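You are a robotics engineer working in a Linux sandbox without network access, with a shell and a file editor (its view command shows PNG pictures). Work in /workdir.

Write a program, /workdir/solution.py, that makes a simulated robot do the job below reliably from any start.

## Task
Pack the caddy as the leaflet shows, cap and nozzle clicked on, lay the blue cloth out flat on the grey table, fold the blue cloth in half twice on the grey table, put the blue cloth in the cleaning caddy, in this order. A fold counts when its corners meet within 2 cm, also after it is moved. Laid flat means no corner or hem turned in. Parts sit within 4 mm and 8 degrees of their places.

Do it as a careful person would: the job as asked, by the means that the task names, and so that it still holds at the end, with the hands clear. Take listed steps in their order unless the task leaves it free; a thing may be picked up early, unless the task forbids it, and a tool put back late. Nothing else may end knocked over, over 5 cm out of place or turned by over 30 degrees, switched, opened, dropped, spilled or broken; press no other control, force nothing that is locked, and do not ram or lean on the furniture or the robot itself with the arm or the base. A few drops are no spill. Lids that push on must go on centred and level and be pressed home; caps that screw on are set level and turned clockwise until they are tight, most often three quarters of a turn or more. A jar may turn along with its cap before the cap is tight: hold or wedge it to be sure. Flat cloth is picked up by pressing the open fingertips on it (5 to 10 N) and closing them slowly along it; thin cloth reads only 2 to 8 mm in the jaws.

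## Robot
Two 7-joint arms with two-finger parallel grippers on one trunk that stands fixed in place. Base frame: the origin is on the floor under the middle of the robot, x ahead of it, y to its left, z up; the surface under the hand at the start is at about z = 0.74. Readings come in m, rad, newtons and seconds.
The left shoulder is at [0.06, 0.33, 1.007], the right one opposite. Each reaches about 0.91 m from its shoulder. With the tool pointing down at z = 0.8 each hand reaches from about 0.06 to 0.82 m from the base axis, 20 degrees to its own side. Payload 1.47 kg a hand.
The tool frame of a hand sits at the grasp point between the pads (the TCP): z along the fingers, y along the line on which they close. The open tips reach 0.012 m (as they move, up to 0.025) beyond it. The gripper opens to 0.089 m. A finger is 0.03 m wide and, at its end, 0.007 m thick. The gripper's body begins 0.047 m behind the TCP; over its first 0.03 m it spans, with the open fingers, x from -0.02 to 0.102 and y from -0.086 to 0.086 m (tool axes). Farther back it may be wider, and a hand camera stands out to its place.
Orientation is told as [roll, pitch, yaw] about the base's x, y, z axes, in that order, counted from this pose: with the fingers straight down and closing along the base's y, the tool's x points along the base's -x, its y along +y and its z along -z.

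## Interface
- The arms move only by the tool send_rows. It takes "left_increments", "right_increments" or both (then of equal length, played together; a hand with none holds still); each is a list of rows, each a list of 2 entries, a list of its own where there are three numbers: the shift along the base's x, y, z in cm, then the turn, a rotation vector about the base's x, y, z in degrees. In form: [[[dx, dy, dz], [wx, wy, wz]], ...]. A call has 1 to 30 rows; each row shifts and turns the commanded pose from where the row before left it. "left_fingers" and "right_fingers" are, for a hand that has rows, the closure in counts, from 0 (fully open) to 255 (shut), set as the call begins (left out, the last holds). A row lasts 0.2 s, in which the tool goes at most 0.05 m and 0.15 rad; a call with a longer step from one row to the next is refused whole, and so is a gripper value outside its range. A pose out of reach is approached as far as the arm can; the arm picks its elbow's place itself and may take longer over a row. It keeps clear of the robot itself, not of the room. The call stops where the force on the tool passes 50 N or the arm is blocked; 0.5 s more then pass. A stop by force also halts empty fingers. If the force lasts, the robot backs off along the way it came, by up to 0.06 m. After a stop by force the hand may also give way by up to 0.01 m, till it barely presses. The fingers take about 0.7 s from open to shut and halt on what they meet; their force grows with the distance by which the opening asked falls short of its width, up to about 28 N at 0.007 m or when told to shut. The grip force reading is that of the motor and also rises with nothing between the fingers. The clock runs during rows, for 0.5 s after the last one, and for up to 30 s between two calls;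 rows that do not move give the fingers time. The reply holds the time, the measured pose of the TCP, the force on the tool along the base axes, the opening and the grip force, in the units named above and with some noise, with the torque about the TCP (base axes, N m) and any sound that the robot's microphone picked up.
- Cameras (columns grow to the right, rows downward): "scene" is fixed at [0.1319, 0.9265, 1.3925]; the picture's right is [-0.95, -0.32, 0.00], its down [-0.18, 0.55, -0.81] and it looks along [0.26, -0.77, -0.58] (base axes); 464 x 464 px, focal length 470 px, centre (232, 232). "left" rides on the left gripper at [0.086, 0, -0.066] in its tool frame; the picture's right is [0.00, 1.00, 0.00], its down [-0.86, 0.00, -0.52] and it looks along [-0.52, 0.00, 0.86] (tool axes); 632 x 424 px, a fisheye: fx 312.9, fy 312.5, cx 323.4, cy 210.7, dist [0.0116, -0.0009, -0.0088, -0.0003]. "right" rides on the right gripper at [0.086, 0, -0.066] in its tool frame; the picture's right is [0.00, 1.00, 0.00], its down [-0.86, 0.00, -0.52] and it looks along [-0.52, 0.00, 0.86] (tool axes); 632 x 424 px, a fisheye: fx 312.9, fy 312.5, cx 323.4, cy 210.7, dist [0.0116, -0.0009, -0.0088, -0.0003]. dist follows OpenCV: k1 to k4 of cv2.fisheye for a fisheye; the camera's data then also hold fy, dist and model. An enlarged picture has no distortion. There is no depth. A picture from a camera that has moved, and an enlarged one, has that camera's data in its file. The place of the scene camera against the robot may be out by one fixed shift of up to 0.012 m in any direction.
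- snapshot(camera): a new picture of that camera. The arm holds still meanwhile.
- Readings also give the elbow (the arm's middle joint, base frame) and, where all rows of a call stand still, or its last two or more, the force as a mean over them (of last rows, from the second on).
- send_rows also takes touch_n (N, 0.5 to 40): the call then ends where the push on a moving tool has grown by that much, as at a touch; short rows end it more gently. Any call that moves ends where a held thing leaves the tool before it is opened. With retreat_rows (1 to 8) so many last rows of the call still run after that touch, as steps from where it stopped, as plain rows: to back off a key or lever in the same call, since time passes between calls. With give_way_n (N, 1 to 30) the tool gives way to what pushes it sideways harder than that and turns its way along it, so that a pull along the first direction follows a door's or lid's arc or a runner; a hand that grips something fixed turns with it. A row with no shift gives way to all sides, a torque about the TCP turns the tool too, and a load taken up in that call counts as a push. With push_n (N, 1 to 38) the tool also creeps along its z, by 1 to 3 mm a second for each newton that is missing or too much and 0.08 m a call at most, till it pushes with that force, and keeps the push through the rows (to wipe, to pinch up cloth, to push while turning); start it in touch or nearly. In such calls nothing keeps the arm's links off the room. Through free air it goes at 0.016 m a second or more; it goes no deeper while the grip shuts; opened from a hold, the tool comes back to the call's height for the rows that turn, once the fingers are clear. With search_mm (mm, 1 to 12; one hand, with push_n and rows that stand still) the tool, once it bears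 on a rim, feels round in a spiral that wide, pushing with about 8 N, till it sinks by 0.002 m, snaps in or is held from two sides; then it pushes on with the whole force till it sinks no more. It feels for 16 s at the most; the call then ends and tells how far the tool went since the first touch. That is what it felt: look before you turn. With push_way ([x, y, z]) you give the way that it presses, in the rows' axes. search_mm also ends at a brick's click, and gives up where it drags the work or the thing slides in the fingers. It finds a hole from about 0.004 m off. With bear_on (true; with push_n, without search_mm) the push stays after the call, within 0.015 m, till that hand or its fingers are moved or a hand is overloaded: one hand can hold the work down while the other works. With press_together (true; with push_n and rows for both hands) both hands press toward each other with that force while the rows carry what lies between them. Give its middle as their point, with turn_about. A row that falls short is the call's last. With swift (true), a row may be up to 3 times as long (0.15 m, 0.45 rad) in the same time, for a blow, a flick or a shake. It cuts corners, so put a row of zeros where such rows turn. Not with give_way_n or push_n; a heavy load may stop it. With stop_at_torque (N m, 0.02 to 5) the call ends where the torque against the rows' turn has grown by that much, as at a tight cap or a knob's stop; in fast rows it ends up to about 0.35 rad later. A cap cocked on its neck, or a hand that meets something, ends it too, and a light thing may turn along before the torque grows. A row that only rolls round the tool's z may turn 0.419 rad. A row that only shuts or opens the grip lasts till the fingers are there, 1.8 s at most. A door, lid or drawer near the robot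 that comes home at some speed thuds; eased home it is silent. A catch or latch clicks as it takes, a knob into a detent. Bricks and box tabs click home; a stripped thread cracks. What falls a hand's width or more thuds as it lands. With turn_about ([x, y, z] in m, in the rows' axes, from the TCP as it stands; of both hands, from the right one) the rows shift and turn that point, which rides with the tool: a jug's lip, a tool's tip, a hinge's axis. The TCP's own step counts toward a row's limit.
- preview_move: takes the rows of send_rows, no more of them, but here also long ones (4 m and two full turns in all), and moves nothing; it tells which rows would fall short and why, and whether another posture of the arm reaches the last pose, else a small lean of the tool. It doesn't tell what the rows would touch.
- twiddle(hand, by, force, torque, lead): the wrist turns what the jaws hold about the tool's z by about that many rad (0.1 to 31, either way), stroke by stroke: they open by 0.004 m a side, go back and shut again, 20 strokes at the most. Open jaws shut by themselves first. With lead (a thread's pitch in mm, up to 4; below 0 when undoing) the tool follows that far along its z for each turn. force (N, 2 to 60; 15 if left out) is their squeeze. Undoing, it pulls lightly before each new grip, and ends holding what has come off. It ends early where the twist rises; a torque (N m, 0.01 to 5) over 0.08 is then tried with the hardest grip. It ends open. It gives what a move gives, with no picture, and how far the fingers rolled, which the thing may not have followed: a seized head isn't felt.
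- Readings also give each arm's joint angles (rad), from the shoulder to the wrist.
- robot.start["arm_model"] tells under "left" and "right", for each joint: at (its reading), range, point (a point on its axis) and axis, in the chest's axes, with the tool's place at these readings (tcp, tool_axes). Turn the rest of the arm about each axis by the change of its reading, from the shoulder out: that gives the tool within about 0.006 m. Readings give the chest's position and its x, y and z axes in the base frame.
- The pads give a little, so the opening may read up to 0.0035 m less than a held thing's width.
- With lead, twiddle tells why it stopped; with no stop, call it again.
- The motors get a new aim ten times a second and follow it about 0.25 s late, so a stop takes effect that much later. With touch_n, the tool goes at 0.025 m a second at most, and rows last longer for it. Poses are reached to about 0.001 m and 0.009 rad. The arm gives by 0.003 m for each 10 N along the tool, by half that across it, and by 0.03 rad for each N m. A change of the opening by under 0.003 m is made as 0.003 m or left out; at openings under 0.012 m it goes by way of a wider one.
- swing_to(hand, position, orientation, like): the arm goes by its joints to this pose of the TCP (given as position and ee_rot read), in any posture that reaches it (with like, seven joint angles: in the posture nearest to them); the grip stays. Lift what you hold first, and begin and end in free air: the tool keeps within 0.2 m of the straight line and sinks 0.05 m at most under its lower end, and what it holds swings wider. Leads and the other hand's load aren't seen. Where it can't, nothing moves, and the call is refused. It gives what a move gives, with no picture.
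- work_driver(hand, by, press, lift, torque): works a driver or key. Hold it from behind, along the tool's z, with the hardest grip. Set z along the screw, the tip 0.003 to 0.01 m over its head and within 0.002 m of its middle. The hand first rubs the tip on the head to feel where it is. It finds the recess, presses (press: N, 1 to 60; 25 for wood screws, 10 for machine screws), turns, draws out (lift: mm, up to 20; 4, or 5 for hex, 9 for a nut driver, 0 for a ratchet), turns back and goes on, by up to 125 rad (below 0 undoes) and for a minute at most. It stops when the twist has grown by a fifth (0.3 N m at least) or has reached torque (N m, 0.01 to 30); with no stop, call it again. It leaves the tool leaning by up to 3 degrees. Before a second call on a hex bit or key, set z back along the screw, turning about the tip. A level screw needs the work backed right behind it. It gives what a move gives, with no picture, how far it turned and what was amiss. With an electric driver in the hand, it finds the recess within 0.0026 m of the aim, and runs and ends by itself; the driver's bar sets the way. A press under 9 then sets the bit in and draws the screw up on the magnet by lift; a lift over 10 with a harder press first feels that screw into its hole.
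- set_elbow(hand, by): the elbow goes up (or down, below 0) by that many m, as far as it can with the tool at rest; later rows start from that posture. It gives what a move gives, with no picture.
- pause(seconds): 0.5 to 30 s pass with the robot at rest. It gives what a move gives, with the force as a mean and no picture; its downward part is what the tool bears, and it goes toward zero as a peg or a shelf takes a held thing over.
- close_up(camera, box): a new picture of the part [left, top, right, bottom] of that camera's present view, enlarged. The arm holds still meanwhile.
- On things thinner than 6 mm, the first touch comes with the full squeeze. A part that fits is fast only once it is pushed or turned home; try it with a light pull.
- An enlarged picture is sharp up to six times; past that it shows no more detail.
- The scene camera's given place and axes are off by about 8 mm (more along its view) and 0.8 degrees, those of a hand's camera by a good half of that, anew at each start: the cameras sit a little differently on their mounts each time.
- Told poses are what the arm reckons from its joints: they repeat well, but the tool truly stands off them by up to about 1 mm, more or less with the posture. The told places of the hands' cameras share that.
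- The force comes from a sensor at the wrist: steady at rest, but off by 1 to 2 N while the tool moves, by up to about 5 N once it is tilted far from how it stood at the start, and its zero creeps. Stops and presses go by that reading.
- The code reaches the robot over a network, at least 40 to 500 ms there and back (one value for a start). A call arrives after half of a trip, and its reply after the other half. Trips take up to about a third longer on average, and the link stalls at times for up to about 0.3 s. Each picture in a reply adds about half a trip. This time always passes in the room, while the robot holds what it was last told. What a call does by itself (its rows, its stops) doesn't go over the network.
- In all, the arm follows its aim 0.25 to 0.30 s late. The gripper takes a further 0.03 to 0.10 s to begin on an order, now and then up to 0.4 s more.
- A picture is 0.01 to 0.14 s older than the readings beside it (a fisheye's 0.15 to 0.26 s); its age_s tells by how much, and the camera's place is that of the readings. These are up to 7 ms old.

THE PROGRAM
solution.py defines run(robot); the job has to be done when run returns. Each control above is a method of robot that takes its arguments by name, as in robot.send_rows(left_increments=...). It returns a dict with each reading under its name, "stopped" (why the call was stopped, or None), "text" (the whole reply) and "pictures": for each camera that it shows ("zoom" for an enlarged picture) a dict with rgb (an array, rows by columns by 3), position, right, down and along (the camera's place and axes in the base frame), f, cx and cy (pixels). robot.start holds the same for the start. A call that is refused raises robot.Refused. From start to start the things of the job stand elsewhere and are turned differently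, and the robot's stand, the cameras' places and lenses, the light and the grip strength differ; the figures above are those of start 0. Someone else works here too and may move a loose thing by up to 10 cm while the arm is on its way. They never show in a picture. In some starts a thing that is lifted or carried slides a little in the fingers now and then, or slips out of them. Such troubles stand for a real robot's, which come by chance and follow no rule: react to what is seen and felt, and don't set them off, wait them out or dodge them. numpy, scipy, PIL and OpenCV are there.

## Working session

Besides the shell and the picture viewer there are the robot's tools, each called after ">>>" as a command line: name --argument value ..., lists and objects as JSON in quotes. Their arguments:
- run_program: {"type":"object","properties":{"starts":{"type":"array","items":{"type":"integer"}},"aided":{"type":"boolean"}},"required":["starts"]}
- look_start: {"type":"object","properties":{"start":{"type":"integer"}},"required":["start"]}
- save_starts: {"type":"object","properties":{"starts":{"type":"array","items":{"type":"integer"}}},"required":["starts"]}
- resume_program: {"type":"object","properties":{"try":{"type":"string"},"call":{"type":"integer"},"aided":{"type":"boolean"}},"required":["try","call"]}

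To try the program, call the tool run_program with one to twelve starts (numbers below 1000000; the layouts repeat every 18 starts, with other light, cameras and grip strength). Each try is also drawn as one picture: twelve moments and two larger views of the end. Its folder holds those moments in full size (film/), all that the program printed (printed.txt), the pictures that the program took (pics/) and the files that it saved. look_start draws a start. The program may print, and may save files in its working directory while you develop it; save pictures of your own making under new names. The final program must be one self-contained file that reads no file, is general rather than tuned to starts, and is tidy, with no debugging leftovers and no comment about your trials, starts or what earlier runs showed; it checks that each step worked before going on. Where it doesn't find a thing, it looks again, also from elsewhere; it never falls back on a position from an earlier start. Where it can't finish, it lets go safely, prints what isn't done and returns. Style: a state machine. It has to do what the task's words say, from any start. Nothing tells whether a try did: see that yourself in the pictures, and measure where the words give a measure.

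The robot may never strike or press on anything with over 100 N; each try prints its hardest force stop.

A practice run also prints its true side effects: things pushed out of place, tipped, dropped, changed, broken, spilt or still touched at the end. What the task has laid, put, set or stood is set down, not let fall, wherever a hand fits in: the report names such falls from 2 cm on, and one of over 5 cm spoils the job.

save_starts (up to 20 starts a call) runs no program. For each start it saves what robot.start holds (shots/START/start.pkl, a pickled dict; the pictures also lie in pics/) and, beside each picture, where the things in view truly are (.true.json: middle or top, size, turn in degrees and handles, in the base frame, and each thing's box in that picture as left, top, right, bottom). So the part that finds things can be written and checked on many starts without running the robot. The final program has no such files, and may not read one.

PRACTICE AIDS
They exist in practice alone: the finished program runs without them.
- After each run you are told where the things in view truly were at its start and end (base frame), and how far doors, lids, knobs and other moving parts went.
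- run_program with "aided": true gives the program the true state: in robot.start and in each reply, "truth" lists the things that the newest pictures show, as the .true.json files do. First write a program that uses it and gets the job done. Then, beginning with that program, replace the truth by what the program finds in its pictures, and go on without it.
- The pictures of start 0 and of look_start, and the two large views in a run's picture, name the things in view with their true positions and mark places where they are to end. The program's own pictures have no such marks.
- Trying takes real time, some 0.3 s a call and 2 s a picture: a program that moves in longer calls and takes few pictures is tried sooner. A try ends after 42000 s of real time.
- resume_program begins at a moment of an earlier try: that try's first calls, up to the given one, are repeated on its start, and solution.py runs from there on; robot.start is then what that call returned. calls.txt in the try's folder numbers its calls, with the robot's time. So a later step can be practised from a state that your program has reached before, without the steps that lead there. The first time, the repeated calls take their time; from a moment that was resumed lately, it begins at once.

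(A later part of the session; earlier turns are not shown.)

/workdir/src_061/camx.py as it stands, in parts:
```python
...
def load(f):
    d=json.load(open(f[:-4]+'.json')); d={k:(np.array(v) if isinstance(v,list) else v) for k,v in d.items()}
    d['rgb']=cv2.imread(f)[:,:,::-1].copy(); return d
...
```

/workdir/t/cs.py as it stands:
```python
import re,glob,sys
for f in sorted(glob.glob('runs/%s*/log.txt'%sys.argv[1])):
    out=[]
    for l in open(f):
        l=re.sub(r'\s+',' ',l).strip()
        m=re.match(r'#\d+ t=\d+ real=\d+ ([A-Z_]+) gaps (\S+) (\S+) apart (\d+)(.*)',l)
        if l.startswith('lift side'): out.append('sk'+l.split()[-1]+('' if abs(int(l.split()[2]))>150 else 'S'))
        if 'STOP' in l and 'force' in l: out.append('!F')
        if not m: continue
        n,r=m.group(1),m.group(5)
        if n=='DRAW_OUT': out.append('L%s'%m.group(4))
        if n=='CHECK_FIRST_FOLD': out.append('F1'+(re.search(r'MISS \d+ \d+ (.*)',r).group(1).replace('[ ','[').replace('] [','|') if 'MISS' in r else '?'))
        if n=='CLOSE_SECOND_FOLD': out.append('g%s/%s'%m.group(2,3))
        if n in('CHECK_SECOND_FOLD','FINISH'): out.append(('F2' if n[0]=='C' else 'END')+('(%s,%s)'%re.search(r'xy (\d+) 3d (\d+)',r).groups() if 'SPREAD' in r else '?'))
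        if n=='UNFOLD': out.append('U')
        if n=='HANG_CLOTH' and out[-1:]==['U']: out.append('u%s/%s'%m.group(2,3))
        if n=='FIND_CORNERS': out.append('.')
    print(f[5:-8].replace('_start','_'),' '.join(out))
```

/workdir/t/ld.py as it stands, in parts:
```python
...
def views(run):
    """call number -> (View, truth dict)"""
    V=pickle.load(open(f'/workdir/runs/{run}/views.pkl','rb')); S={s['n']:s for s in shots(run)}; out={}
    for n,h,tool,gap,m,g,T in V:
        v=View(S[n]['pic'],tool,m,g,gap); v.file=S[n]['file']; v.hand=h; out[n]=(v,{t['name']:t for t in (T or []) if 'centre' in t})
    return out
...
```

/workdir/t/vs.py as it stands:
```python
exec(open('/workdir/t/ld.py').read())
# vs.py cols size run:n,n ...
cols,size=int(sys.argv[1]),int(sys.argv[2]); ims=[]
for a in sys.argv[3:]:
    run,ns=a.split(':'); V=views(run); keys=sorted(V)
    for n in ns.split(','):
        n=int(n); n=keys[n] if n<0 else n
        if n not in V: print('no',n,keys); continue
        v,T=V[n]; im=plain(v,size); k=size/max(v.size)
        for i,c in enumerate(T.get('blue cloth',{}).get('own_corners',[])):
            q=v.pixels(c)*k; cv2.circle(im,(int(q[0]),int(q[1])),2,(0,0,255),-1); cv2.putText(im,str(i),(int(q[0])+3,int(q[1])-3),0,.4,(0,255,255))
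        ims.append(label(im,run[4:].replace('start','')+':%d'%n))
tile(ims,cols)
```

```bash
cd /workdir && python3 t/cs.py 062; grep -n "AFTER_PACKING" -A60 runs/062_start140/log.txt | cut -c1-210 | head -70
```

```text
062_114 !F !F !F !F !F !F !F !F . !F L237 sk21 F1[7 1 0|9 -6 -2] F1[7 1 0|1 -7 -6] g7.9/4.0 F2(16,22) U u6.4/2.9 !F L131 . !F L288 sk0 F1[11 -2 -7|-1 -3 -2] g7.9/6.8 F2(9,16) END(18,19)
062_122 !F !F !F !F !F !F !F !F !F !F . !F L317 sk11 F1[5 0 -2|6 -4 -2] g6.7/3.5 F2(10,16) U F2(9,11) END(11,15)
062_138 !F . . !F L236 . !F L320 sk9 F1[4 -3 -1|3 0 -2] g6.5/6.1 F2(5,14) U F2(10,11) F2(11,11) END(9,19)
062_140 !F !F !F !F !F !F !F !F !F !F !F !F !F . L350 . . . . !F L262 . . .
062_145 !F !F !F !F !F !F !F . . . !F L322 sk3 F1[5 -5 0|7 -4 -2] F1[5 -5 0|3 -5 -2] g8.4/6.7 F2(15,18) U u0.9/6.1 L348 . . . . . .
062_147 !F !F !F !F !F !F !F . !F L245 sk12 F1[6 0 -1|5 -2 -2] g8.1/6.8 F2(10,17) U F2(12,13) END(10,12)
062_149 !F !F !F !F . !F L318 sk13 F1[8 -1 -1|6 -3 -2] F1[9 -1 -1|5 -3 -2] g8.0/13.2 F2(23,28) U u2.4/7.2 !F L130 . . . . . . . .
062_152 !F !F !F !F !F !F !F !F !F !F !F !F . . !F L310 sk12 F1[23 17 0|2 -2 -2] F1[23 17 0|0 -2 -2] g8.1/6.7 F2(28,30) U F2(30,30) END(4,9)
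062_154 !F !F !F !F !F !F !F !F !F . !F L317 sk8 F1[5 -3 -1|6 -5 -1] g8.2/11.9 F2(8,14) U F2(9,9) END(8,17)
062_156 !F !F !F !F !F !F !F !F . !F L243 sk18 F1[6 -1 -2|7 -4 -2] g8.5/5.4 F2(14,17) U u6.5/6.1 !F L128 . . . . . . . .
062_159 !F !F !F !F !F !F !F !F . !F L309 sk8 F1[2 11 4|5 -5 -2] g6.8/3.2 F2(12,16) U F2(11,12) END(6,15)
062_40 !F !F !F !F !F !F !F !F . !F L217 . !F L304 sk3 F1[3 1 -1|-1 -4 -2] g7.1/8.4 F2(8,15) U u1.7/7.6 !F L128 . . !F L227 . !F L291 sk4 F1[14 5 1|6 -11 1] g6.7/3.2 F2(14,23) END(18,21)
150:#148 t=294 real=443 AFTER_PACKING gaps 88.5 88.9 apart 466 open 0.29 top 64 C [[431, 231, 1], [339, 173, 1], [301, 52, 1], [519, 174, 4]]
151-#148 t=294 real=443 FIND_CORNERS gaps 88.5 88.9 apart 466 open 0.29 top 64 C [[431, 231, 1], [339, 173, 1], [301, 52, 1], [519, 174, 4]]
152-      slab tan True [ 0.4578 -0.3046  0.769 ] 121 0.83
153-      slab wood True [0.4213 0.3734 0.758 ] 82 0.86
154-      choose take_hem [('l', 'C3[-2  3] s0.51', ''), ('r', 'C2[ 0 -1] s0.72', '')] out 0 [460  90] #153 top 0.58/1 C3 C2; 0.41/1 C3 --; 0.40/1 -- C2;
155-#153 t=300 real=459 TAKE_HEM gaps 88.5 88.9 apart 299 open 0.29 top 64 C [[431, 231, 1], [339, 173, 1], [301, 52, 1], [519, 174, 4]]
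156-      holds [('l', 88.5, 1.0457)]
157-      holds [('r', 88.9, 1.0453)]
158-      pinch left C3[-2  0] s0.23 #155
159-      pinch right C2[ 1 -1] s-0.03 #156
160-      holds [('l', 2.3, 0.7659)]
161-      holds [('r', 1.5, 0.7666)]
162-#159 t=317 real=529 HANG_CLOTH gaps 2.3 1.5 apart 203 open 0.29 top 57 C [[432, 231, 1], [339, 174, 1], [315, 37, 1], [520, 166, 1]]
163-#161 t=324 real=584 DRAW_OUT gaps 2.3 0.0 apart 350 open 0.16 top 369 C [[234, 323, 39], [310, 203, 1], [150, 235, 80], [234, 272, 342]]
164-#163 t=330 real=619 CHECK_FLAT gaps 50.5 50.2 apart 345 open 0.40 top 40 C [[287, 325, 1], [321, 201, 1], [335, 335, 1], [627, 262, 1]]
165-      slab tan True [ 0.4576 -0.3042  0.769 ] 121 1.00
166-      quad None #168
167-#168 t=336 real=627 FIND_CORNERS gaps 88.5 88.9 apart 546 open 0.40 top 40 C [[287, 325, 1], [321, 201, 1], [335, 335, 1], [627, 262, 1]]
168-      slab tan True [ 0.4581 -0.305   0.769 ] 121 0.79
169-      slab wood True [0.4198 0.3747 0.758 ] 83 0.88
170-      choose draw_clear [('l', 'C0[0 2] s0.73', '')] out 0 [460  90] #173 top 0.48/1 C0 --; 0.47/1 C0 --; 0.47/1 C0 --;
171-#173 t=341 real=640 DRAW_CLEAR gaps 88.5 88.9 apart 298 open 0.40 top 40 C [[287, 325, 1], [321, 201, 1], [335, 335, 1], [627, 262, 1]]
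172-      pinch left C0[0 1] s0.42 #175
173-#179 t=353 real=662 FIND_CORNERS gaps 20.5 88.9 apart 312 open 0.40 top 39 C [[290, 333, 1], [321, 201, 1], [338, 341, 1], [628, 261, 1]]
174-      slab tan True [ 0.4579 -0.3044  0.769 ] 121 0.83
175-      slab wood True [0.4197 0.3745 0.758 ] 82 0.88
176-      choose draw_clear [('r', '-- s0.66', 'P')] out 0 [460  90] #184 top 0.49/1 C0 --; 0.49/1 C0 --; 0.48/1 C0 --;
177-#184 t=356 real=674 DRAW_CLEAR gaps 88.9 88.9 apart 303 open 0.40 top 39 C [[290, 333, 1], [321, 201, 1], [338, 341, 1], [628, 261, 1]]
178-   #185 send_rows TEXT right hand out of reach, approached as far as the arm can: row 10 (row 10: the arm is stretched; short by 0.019 m and 0.017 rad)
179-      NOT ARRIVED right [-47.7 -44.4  41.3] q [ 0.817  1.196  0.543  0.417 -0.578  1.548  1.201] want [nan nan nan nan nan nan nan]
180-   #186 send_rows TEXT right hand out of reach, approached as far as the arm can: row 1 (row 1: the arm is stretched; short by 0.044 m and 0.052 rad)
181-      NOT ARRIVED right [-47.6 -44.1  40. ] q [ 0.848  1.234  0.499  0.333 -0.543  1.574  1.176] want [nan nan nan nan nan nan nan]
182-#186 t=364 real=678 FIND_CORNERS gaps 88.9 20.1 apart 267 open 0.40 top 39 C [[290, 333, 1], [321, 201, 1], [338, 341, 1], [628, 261, 1]]
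183-   #187 send_rows TEXT right hand out of reach, approached as far as the arm can: row 1 (row 1: the arm is stretched; short by 0.021 m and 0.0 rad)
184-      change_posture right [0.3403 0.0816 1.0199] [ 1.005 -0.07   0.099  2.04  -0.393  1.025  1.286]
185-      slab tan True [ 0.4574 -0.3039  0.769 ] 121 0.68
186-      slab wood True [0.4218 0.3743 0.758 ] 83 0.88
187-      choose draw_clear [('r', '-- s0.62', 'P')] out 0 [460  90] #193 top 0.49/1 C0 --; 0.48/1 C0 --; 0.48/1 C0 --;
188-#193 t=369 real=692 DRAW_CLEAR gaps 88.9 88.5 apart 299 open 0.40 top 39 C [[290, 333, 1], [321, 201, 1], [338, 341, 1], [628, 261, 1]]
189-   #194 send_rows TEXT right hand out of reach, approached as far as the arm can: row 10 (row 10: the arm is stretched; short by 0.018 m and 0.017 rad)
190-      NOT ARRIVED right [-46.4 -43.2  41.7] q [ 0.925  1.227  0.026  0.316 -0.098  1.552  1.115] want [nan nan nan nan nan nan nan]
191-   #195 send_rows TEXT right hand out of reach, approached as far as the arm can: row 1 (row 1: the arm is stretched; short by 0.044 m and 0.052 rad)
192-      NOT ARRIVED right [-46.2 -42.9  39.6] q [ 0.923  1.21   0.026  0.353 -0.099  1.534  1.117] want [nan nan nan nan nan nan nan]
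193-#195 t=378 real=697 FIND_CORNERS gaps 88.9 20.1 apart 265 open 0.40 top 39 C [[290, 333, 1], [321, 201, 1], [338, 341, 1], [628, 261, 1]]
194-   #196 send_rows TEXT right hand out of reach, approached as far as the arm can: row 1 (row 1: the arm is stretched; short by 0.021 m and 0.0 rad)
195-      change_posture right [0.3398 0.0823 1.02  ] [ 1.075 -0.066  0.033  2.035 -0.394  1.03   1.29 ]
196-      slab tan True [ 0.4575 -0.3036  0.769 ] 121 0.71
197-      slab wood True [0.4198 0.3745 0.758 ] 83 0.88
198-      choose take_hem [('r', '-- s-0.49', ''), ('l', '-- s0.71', 'P')] out 0 [460  95] #202 top 0.47/1 C0 --; 0.47/1 C0 --; 0.47/1 C0 --;
199-#202 t=383 real=713 TAKE_HEM gaps 88.9 88.9 apart 300 open 0.40 top 39 C [[290, 333, 1], [321, 201, 1], [338, 341, 1], [628, 261, 1]]
200-      holds [('r', 88.9, 1.0466)]
201-      holds [('l', 88.9, 1.0469)]
202-      pinch right -- s-1.44 #204
203-      pinch left -- s0.32 #205
204-      holds [('r', 3.4, 0.7675)]
205-      holds [('l', 2.3, 0.7655)]
206-#208 t=398 real=748 HANG_CLOTH gaps 2.3 3.4 apart 241 open 0.36 top 37 C [[301, 320, 1], [312, 198, 1], [352, 323, 1], [624, 225, 1]]
207-   #210 send_rows STOP stopped in row 1 (right hand): the force on the tool changed by as much as was asked; the commanded pose now l
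208-#210 t=404 real=803 DRAW_OUT gaps 2.3 3.4 apart 262 open 0.14 top 370 C [[210, 158, 94], [207, -45, 268], [226, 71, 218], [281, 270, 298]]
209-#212 t=410 real=857 CHECK_FLAT gaps 49.8 50.5 apart 259 open 0.51 top 36 C [[359, 121, 2], [578, -73, 1], [475, 28, 2], [615, 259, 1]]
210-      slab tan True [ 0.4574 -0.3043  0.769 ] 121 0.99
```

```bash
cd /workdir && sed -i "s/if 'STOP' in l and 'force' in l: out.append('!F')/if 'STOP' in l and 'passed' in l: out.append('!F')/; s/        if n=='UNFOLD': out.append('U')/        if n=='UNFOLD': out.append('U')\n        if n=='DRAW_CLEAR': out.append('D')\n        if n=='TAKE_HEM': out.append('T')\n        if n=='TRAIL_CLOTH': out.append('TR')\n        if n=='DRAW_OUT' and min(map(float,m.group(2,3)))<.8: out.append('LOST')/" t/cs.py && for r in 047 048 049 055 059; do python3 t/cs.py $r; done | sed -E 's/ F1\[[^]]*\]//g; s/ g[0-9.]+\/[0-9.]+//g; s/ sk-?[0-9]+S?//g' | cut -c1-130
```

```text
047_54 . T L250 F2(13,19) F2(13,19) . T !F . . T . D . T
047_55 . D . D . T L321 F2(12,15) END(17,19)
047_57 . T L251 . T L185 . T L265 . T L278
047_58 . T . T L318 F2(16,22) END(14,20)
047_59 . T L313 F2(13,17) END(13,14)
047_61 . T L320 F2(11,15) END(13,14)
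047_62 . . T L309 . D . T L321 . D . D
047_63 . T L319 F2(8,16) END(8,17)
047_64 . T L318 F2(12,14) END(10,16)
047_67 . T L324 F2(14,19) END(15,15)
047_68 . T L310 F2(26,31) F2(22,27) F2(20,25) F2(20,27) END(19,21)
047_69 . T L310 F2(10,18) END(16,18)
048_72 . T L253 F2(14,14) END(14,15)
048_73 . D . D . T L313 F2(7,13) F2(7,13) F2(6,13) END(7,11)
048_74 . T L267 F2(10,18) END(10,17)
048_75 . T L251 . T L198 . T L342 . T L320 F2? END?
048_77 . T L316 F2(10,14) END(13,14)
048_78 . T L236 . T L319 F2(42,46)
048_80 . . T L311 F2(6,13) END(13,15)
048_82 . T L315 F2(7,11) END(9,14)
048_84 . T L247 F2(6,12) END(8,15)
048_86 . T L304 F2(8,17) END(11,17)
048_88 . D . T L327 F2(7,14) END(9,14)
048_89 . T L320 F2(21,22) END(13,19)
049_21 . T L251 . T L317 F2(8,13) END(11,15)
049_22 . T L215 . T L305 F2(7,12) END(8,13)
049_24 . T L237 . T L315 . T L316 . T L319 . T L324 . T L324 . T
049_25 . T L317 . T . T L323 F2(9,13) END(4,13)
049_29 . T L249 . T . T . T . T . T L272 F2(24,28) END(18,26)
049_31 . T L317 . T L318 F2(13,19) END(9,15)
049_33 !F . T L313 . T L320 F2(7,15) END(5,15)
049_39 . T L248 . T L314 F2(13,22) END(13,16)
049_43 . T L322 . T . T L322 F2(8,13) END(5,11)
049_49 . T L322 . T L318 F2(7,18) END(8,16)
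049_56 . T L267 . T L323 F2(6,15) END(13,16)
049_65 . T L250 . T L323 F2(8,15) END(8,16)
055_101 . T L252 F2(11,20) END(20,23)
055_112 . T L216 . T L315 F2(13,20) END(10,12)
055_113 . T L316 F2(10,14) END(12,14)
055_114 . T L244 F2(8,14) END(9,18)
055_115 . T L308 F2(7,13) END(14,17)
055_116 . . T L327 . T L321 F2(5,11) END(15,19)
055_117 . T L318 F2(7,13) END(5,14)
055_118 . T . T . T L247 . T L320 F2(16,20) F2(15,17) END(17,18)
055_119 . T L253 F2(13,18) F2(8,14) END(4,6)
055_120 . T L237 . T L320 F2(14,17) END(9,16)
055_121 . T L326 F2(12,17) END(10,14)
055_122 . T L350 LOST . T L179 . T L236 . T L194 . T L303 F2(28,29)
059_123 . T L305 . T L307 F2(6,16) END(9,13)
059_131 . T L317 F2(19,21) END(14,17)
059_135 . T L320 F2(14,21) END(10,14)
059_136 
059_137 . T L245 F2(10,14) END(10,17)
059_138 . T L246 . T L295 . T L318 F2(24,25)
059_139 
059_140 . T L328 F2(28,28) . T . T . T . T L236 . T
059_141 
059_142 . D . D . T L327 F2(5,14) END(4,13)
059_143 . T L318 F2(8,14) END(7,12)
059_144 . T L250 F2(12,19) END(10,18)
```

```bash
cd /workdir && grep -h " FINISH " runs/05[59]*/log.txt runs/062*/log.txt | sed -E 's/.*top ([0-9]+) SPREAD/top \1/' | cut -c1-130 | head -28; for r in 062_start138 062_start154 059_start144 055_start101; do python3 - <<EOF
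import pickle
V=pickle.load(open('/workdir/runs/$r/views.pkl','rb')); print('$r:%d'%V[-1][0],end=' ')
EOF
done > /tmp/l; python3 t/vs.py 4 380 $(cat /tmp/l); ls runs/062_start154 runs/062_start154/film
```

```text
top 24 xy 20 3d 23 [[-9, -4, 2], [5, -1, 8], [9, 5, 14], [-4, 2, 0]] at [ 470 -618  746]
top 29 xy 10 3d 12 [[-1, 2, 11], [-2, 4, 0], [4, -4, 1], [-1, -1, 10]] at [ 572 -242  746]
top 20 xy 12 3d 14 [[2, -6, 7], [0, -3, 11], [0, 3, 12], [0, 6, 0]] at [ 554 -423  746]
top 24 xy 9 3d 18 [[-4, 4, 2], [0, 1, 9], [2, -3, 18], [1, -1, 0]] at [ 336 -336  746]
top 25 xy 14 3d 17 [[3, -6, 2], [-2, 3, 11], [-4, 7, 11], [2, -3, 0]] at [ 567 -561  746]
top 21 xy 15 3d 19 [[0, 8, 7], [-2, -6, 14], [0, -7, 15], [1, 5, 0]] at [ 298 -309  746]
top 23 xy 5 3d 14 [[1, 3, 2], [0, -2, 8], [-1, -2, 14], [1, 2, 0]] at [ 635 -370  746]
top 23 xy 17 3d 18 [[4, 5, 2], [-7, -5, 5], [-5, -3, 8], [8, 4, 0]] at [ 540 -630  746]
top 22 xy 4 3d 6 [[0, -1, 2], [-2, -1, 3], [2, 1, 6], [0, 1, 0]] at [ 470 -631  749]
top 23 xy 9 3d 16 [[3, 0, 1], [-2, -1, 12], [-3, -4, 13], [1, 5, 0]] at [ 602 -453  746]
top 20 xy 10 3d 14 [[2, -2, 4], [-1, 1, 9], [-2, 5, 10], [-1, -5, 0]] at [ 606 -367  748]
top 28 xy 9 3d 13 [[2, 1, 2], [-5, 1, 9], [0, -1, 10], [4, -2, 0]] at [ 301 -346  746]
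top 20 xy 14 3d 17 [[2, -5, 1], [4, 4, 8], [2, 7, 10], [-6, -6, 0]] at [ 544 -416  748]
top 23 xy 10 3d 14 [[-1, 2, 3], [1, -4, 8], [0, -5, 11], [-1, 5, 0]] at [ 635 -385  746]
top 22 xy 10 3d 17 [[-3, -5, 1], [1, -2, 7], [3, 4, 15], [0, 1, 0]] at [ 475 -618  746]
top 23 xy 4 3d 13 [[2, 1, 3], [0, -2, 10], [-2, 2, 13], [1, 0, 0]] at [ 597 -492  746]
top 21 xy 7 3d 12 [[-2, -2, 2], [-2, -2, 12], [3, 3, 10], [0, 0, 0]] at [ 562 -560  746]
top 25 xy 10 3d 18 [[3, -2, 0], [-4, 0, 10], [-3, -2, 15], [5, 5, 0]] at [ 591 -526  746]
top 24 xy 18 3d 19 [[6, 8, 3], [-4, 0, 9], [-4, -8, 9], [2, 1, 0]] at [ 329 -337  746]
top 22 xy 11 3d 15 [[6, 1, 2], [-3, -3, 7], [-5, -1, 13], [3, 3, 0]] at [ 606 -329  746]
top 27 xy 9 3d 19 [[2, -4, 2], [2, 1, 11], [-4, 3, 19], [-2, 1, 0]] at [ 598 -454  746]
top 23 xy 10 3d 12 [[-1, -5, 2], [5, 1, 9], [2, 5, 8], [-4, -1, 0]] at [ 621 -449  746]
top 24 xy 4 3d 9 [[-2, 2, 5], [-1, -1, 7], [0, -1, 9], [2, -1, 0]] at [ 297 -312  746]
top 26 xy 8 3d 17 [[2, 0, 3], [0, -1, 10], [-4, -2, 15], [3, 3, 0]] at [ 546 -621  746]
top 23 xy 6 3d 15 [[0, 1, 2], [1, 3, 8], [1, -2, 15], [-1, -3, 0]] at [ 310 -340  746]
top 30 xy 18 3d 21 [[4, 0, 2], [3, -5, 1], [-4, 11, 0], [-4, -8, 9]] at [ 579 -233  748]
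runs/062_start154:
calls.pkl
calls.txt
film
film.png
log.txt
pics
printed.txt
solution.py
views.pkl

runs/062_start154/film:
00_0s.png
01_23s.png
02_53s.png
03_78s.png
04_115s.png
05_159s.png
06_203s.png
07_257s.png
08_323s.png
09_401s.png
10_495s.png
11_581s.png
```

View /workdir/v/a.png

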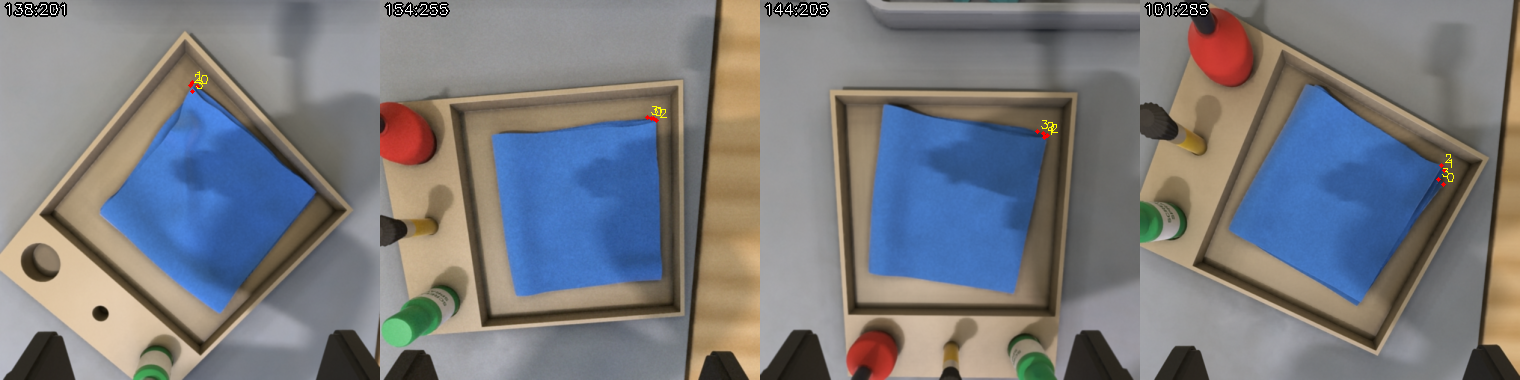

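```bash
cd /workdir && grep -h "choose find_corners" runs/04[5-9]*/log.txt runs/05*/log.txt runs/06*/log.txt | sed -E 's/.*(#[0-9]+ top.*)/\1/' | cut -c1-90 | awk 'NR%2==1' | head -14; grep -c "choose find_corners" runs/04[5-9]*/log.txt runs/05*/log.txt runs/06*/log.txt | grep -v ":0"; for r in 149 156 145; do grep -E "choose|FIND_CORN" runs/062_start$r/log.txt | tail -3 | cut -c1-200; done;  sed -n '/^class Body/,/^$/p' src/a_base.py | head -8; grep -n "def " src/a_base.py | cut -c1-130
```

```text
#246 top 0.47/1 -- --; 0.46/1 -- --; 0.45/1 -- --;
#255 top 0.46/1 -- --; 0.44/1 -- --; 0.43/1 -- --;
#263 top 0.48/1 -- --; 0.47/1 -- --; 0.46/1 -- --;
#213 top 0.21/1 -- --; 0.19/1 -- --; 0.19/1 -- --;
#221 top 0.21/1 -- --; 0.18/1 -- --; 0.18/1 -- --;
#229 top 0.21/1 -- --; 0.19/1 -- --; 0.19/1 -- --;
#217 top 0.07/1 -- --; 0.07/1 -- --; 0.06/1 -- --;
#227 top 0.16/1 -- C3; 0.10/1 -- C3; 0.02/1 -- C3;
#235 top 0.15/1 -- C3; 0.08/1 -- C3; 0.01/1 -- C3;
#243 top 0.14/1 -- C3; 0.08/1 -- C3; 0.02/-1 -- --;
runs/062_start145/log.txt:5
runs/062_start149/log.txt:7
runs/062_start156/log.txt:7
#229 t=404 real=1125 FIND_CORNERS gaps 88.8 88.8 apart 299 open 0.17 top 63 SPREAD xy 76 3d 76 [[27, -14, 0], [-39, 21, 0], [-16, 3, 41], [30, -11, 0]] at [ 678 -123  741]
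      choose find_corners [('l', '-- s-0.21', ''), ('r', '-- s-2.39', 'P')] out 0 [460  55] #233 top 0.22/1 -- --; 0.18/1 -- --; 0.18/1 -- --;
#233 t=404 real=1143 FIND_CORNERS gaps 88.8 88.8 apart 299 open 0.17 top 63 SPREAD xy 76 3d 76 [[27, -14, 0], [-39, 21, 0], [-16, 3, 41], [30, -11, 0]] at [ 678 -123  741]
#239 t=496 real=1181 FIND_CORNERS gaps 88.4 88.4 apart 298 open 0.13 top 71 SPREAD xy 41 3d 43 [[17, -1, 0], [-14, 6, 6], [-21, 2, 11], [20, -6, 0]] at [ 700 -205  741]
      choose find_corners [('l', '-- s-1.64', ''), ('r', 'C3[21  4] s-0.86', '')] out -180 [470   0] #243 top 0.14/1 -- C3; 0.08/1 -- C3; 0.02/-1 -- --;
#243 t=496 real=1194 FIND_CORNERS gaps 88.4 88.4 apart 298 open 0.13 top 71 SPREAD xy 41 3d 43 [[17, -1, 0], [-14, 6, 6], [-21, 2, 11], [20, -6, 0]] at [ 700 -205  741]
#259 t=533 real=1375 FIND_CORNERS gaps 88.4 88.7 apart 299 open 0.39 top 39 MISS 48 9 [43 21 -6] [ 1 -9  0]
      choose find_corners [('l', '-- s0.20', ''), ('r', '-- s-0.27', 'P')] out -180 [480  80] #263 top 0.48/1 -- --; 0.47/1 -- --; 0.46/1 -- --;
#263 t=533 real=1390 FIND_CORNERS gaps 88.4 88.7 apart 299 open 0.39 top 39 MISS 48 9 [43 21 -6] [ 1 -9  0]
class Body:
    """Moves the two arms and keeps the newest readings."""

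29:def unit(v):
34:def turn(rotvec):
38:def rotvec(matrix):
42:def angle(a, b):
46:def heading(azimuth):
50:def azimuth_of(v):
54:def at_height(point, z):
58:def tool_axes(camera_side, lean=0.0):
64:def tip_length(gap):
69:def other(hand):
78:    def __init__(self, start, hand):
91:    def forward(self, q):
101:    def postures(self, p, R):
126:    def posture(self, p, R):
129:    def track(self, q, path):
139:    def elbow(self, q):
142:    def spine(self, q):
148:    def slack(self, q):
158:    def __init__(self, robot):
163:    def call(self, name, **arguments):
169:    def pose(self, hand):
173:    def at(self, hand):
176:    def joints(self, hand):
179:    def gap(self, hand):
182:    def grips(self, hand):
185:    def force(self, hand):
188:    def has_bumped(self, hand):
193:    def follow(self, paths, gaps=None, **options):
210:    def line(self, start, end, count):
215:    def rows_needed(self, start, end, step):
219:    def through(self, routes, step=STEP):
232:    def rows_along(self, hand, poses, step=STEP):
243:    def move(self, hand, p, R=None, gap=None, step=STEP, **options):
246:    def still(self, hands, rows, gaps=None, **options):
249:    def way_round(self, hand, p, R, pieces=10):
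260:    def keeps_posture(self, hand, path):
268:    def swing(self, hand, p, R):
277:    def is_at(self, hand, p, R, within=0.003):
```

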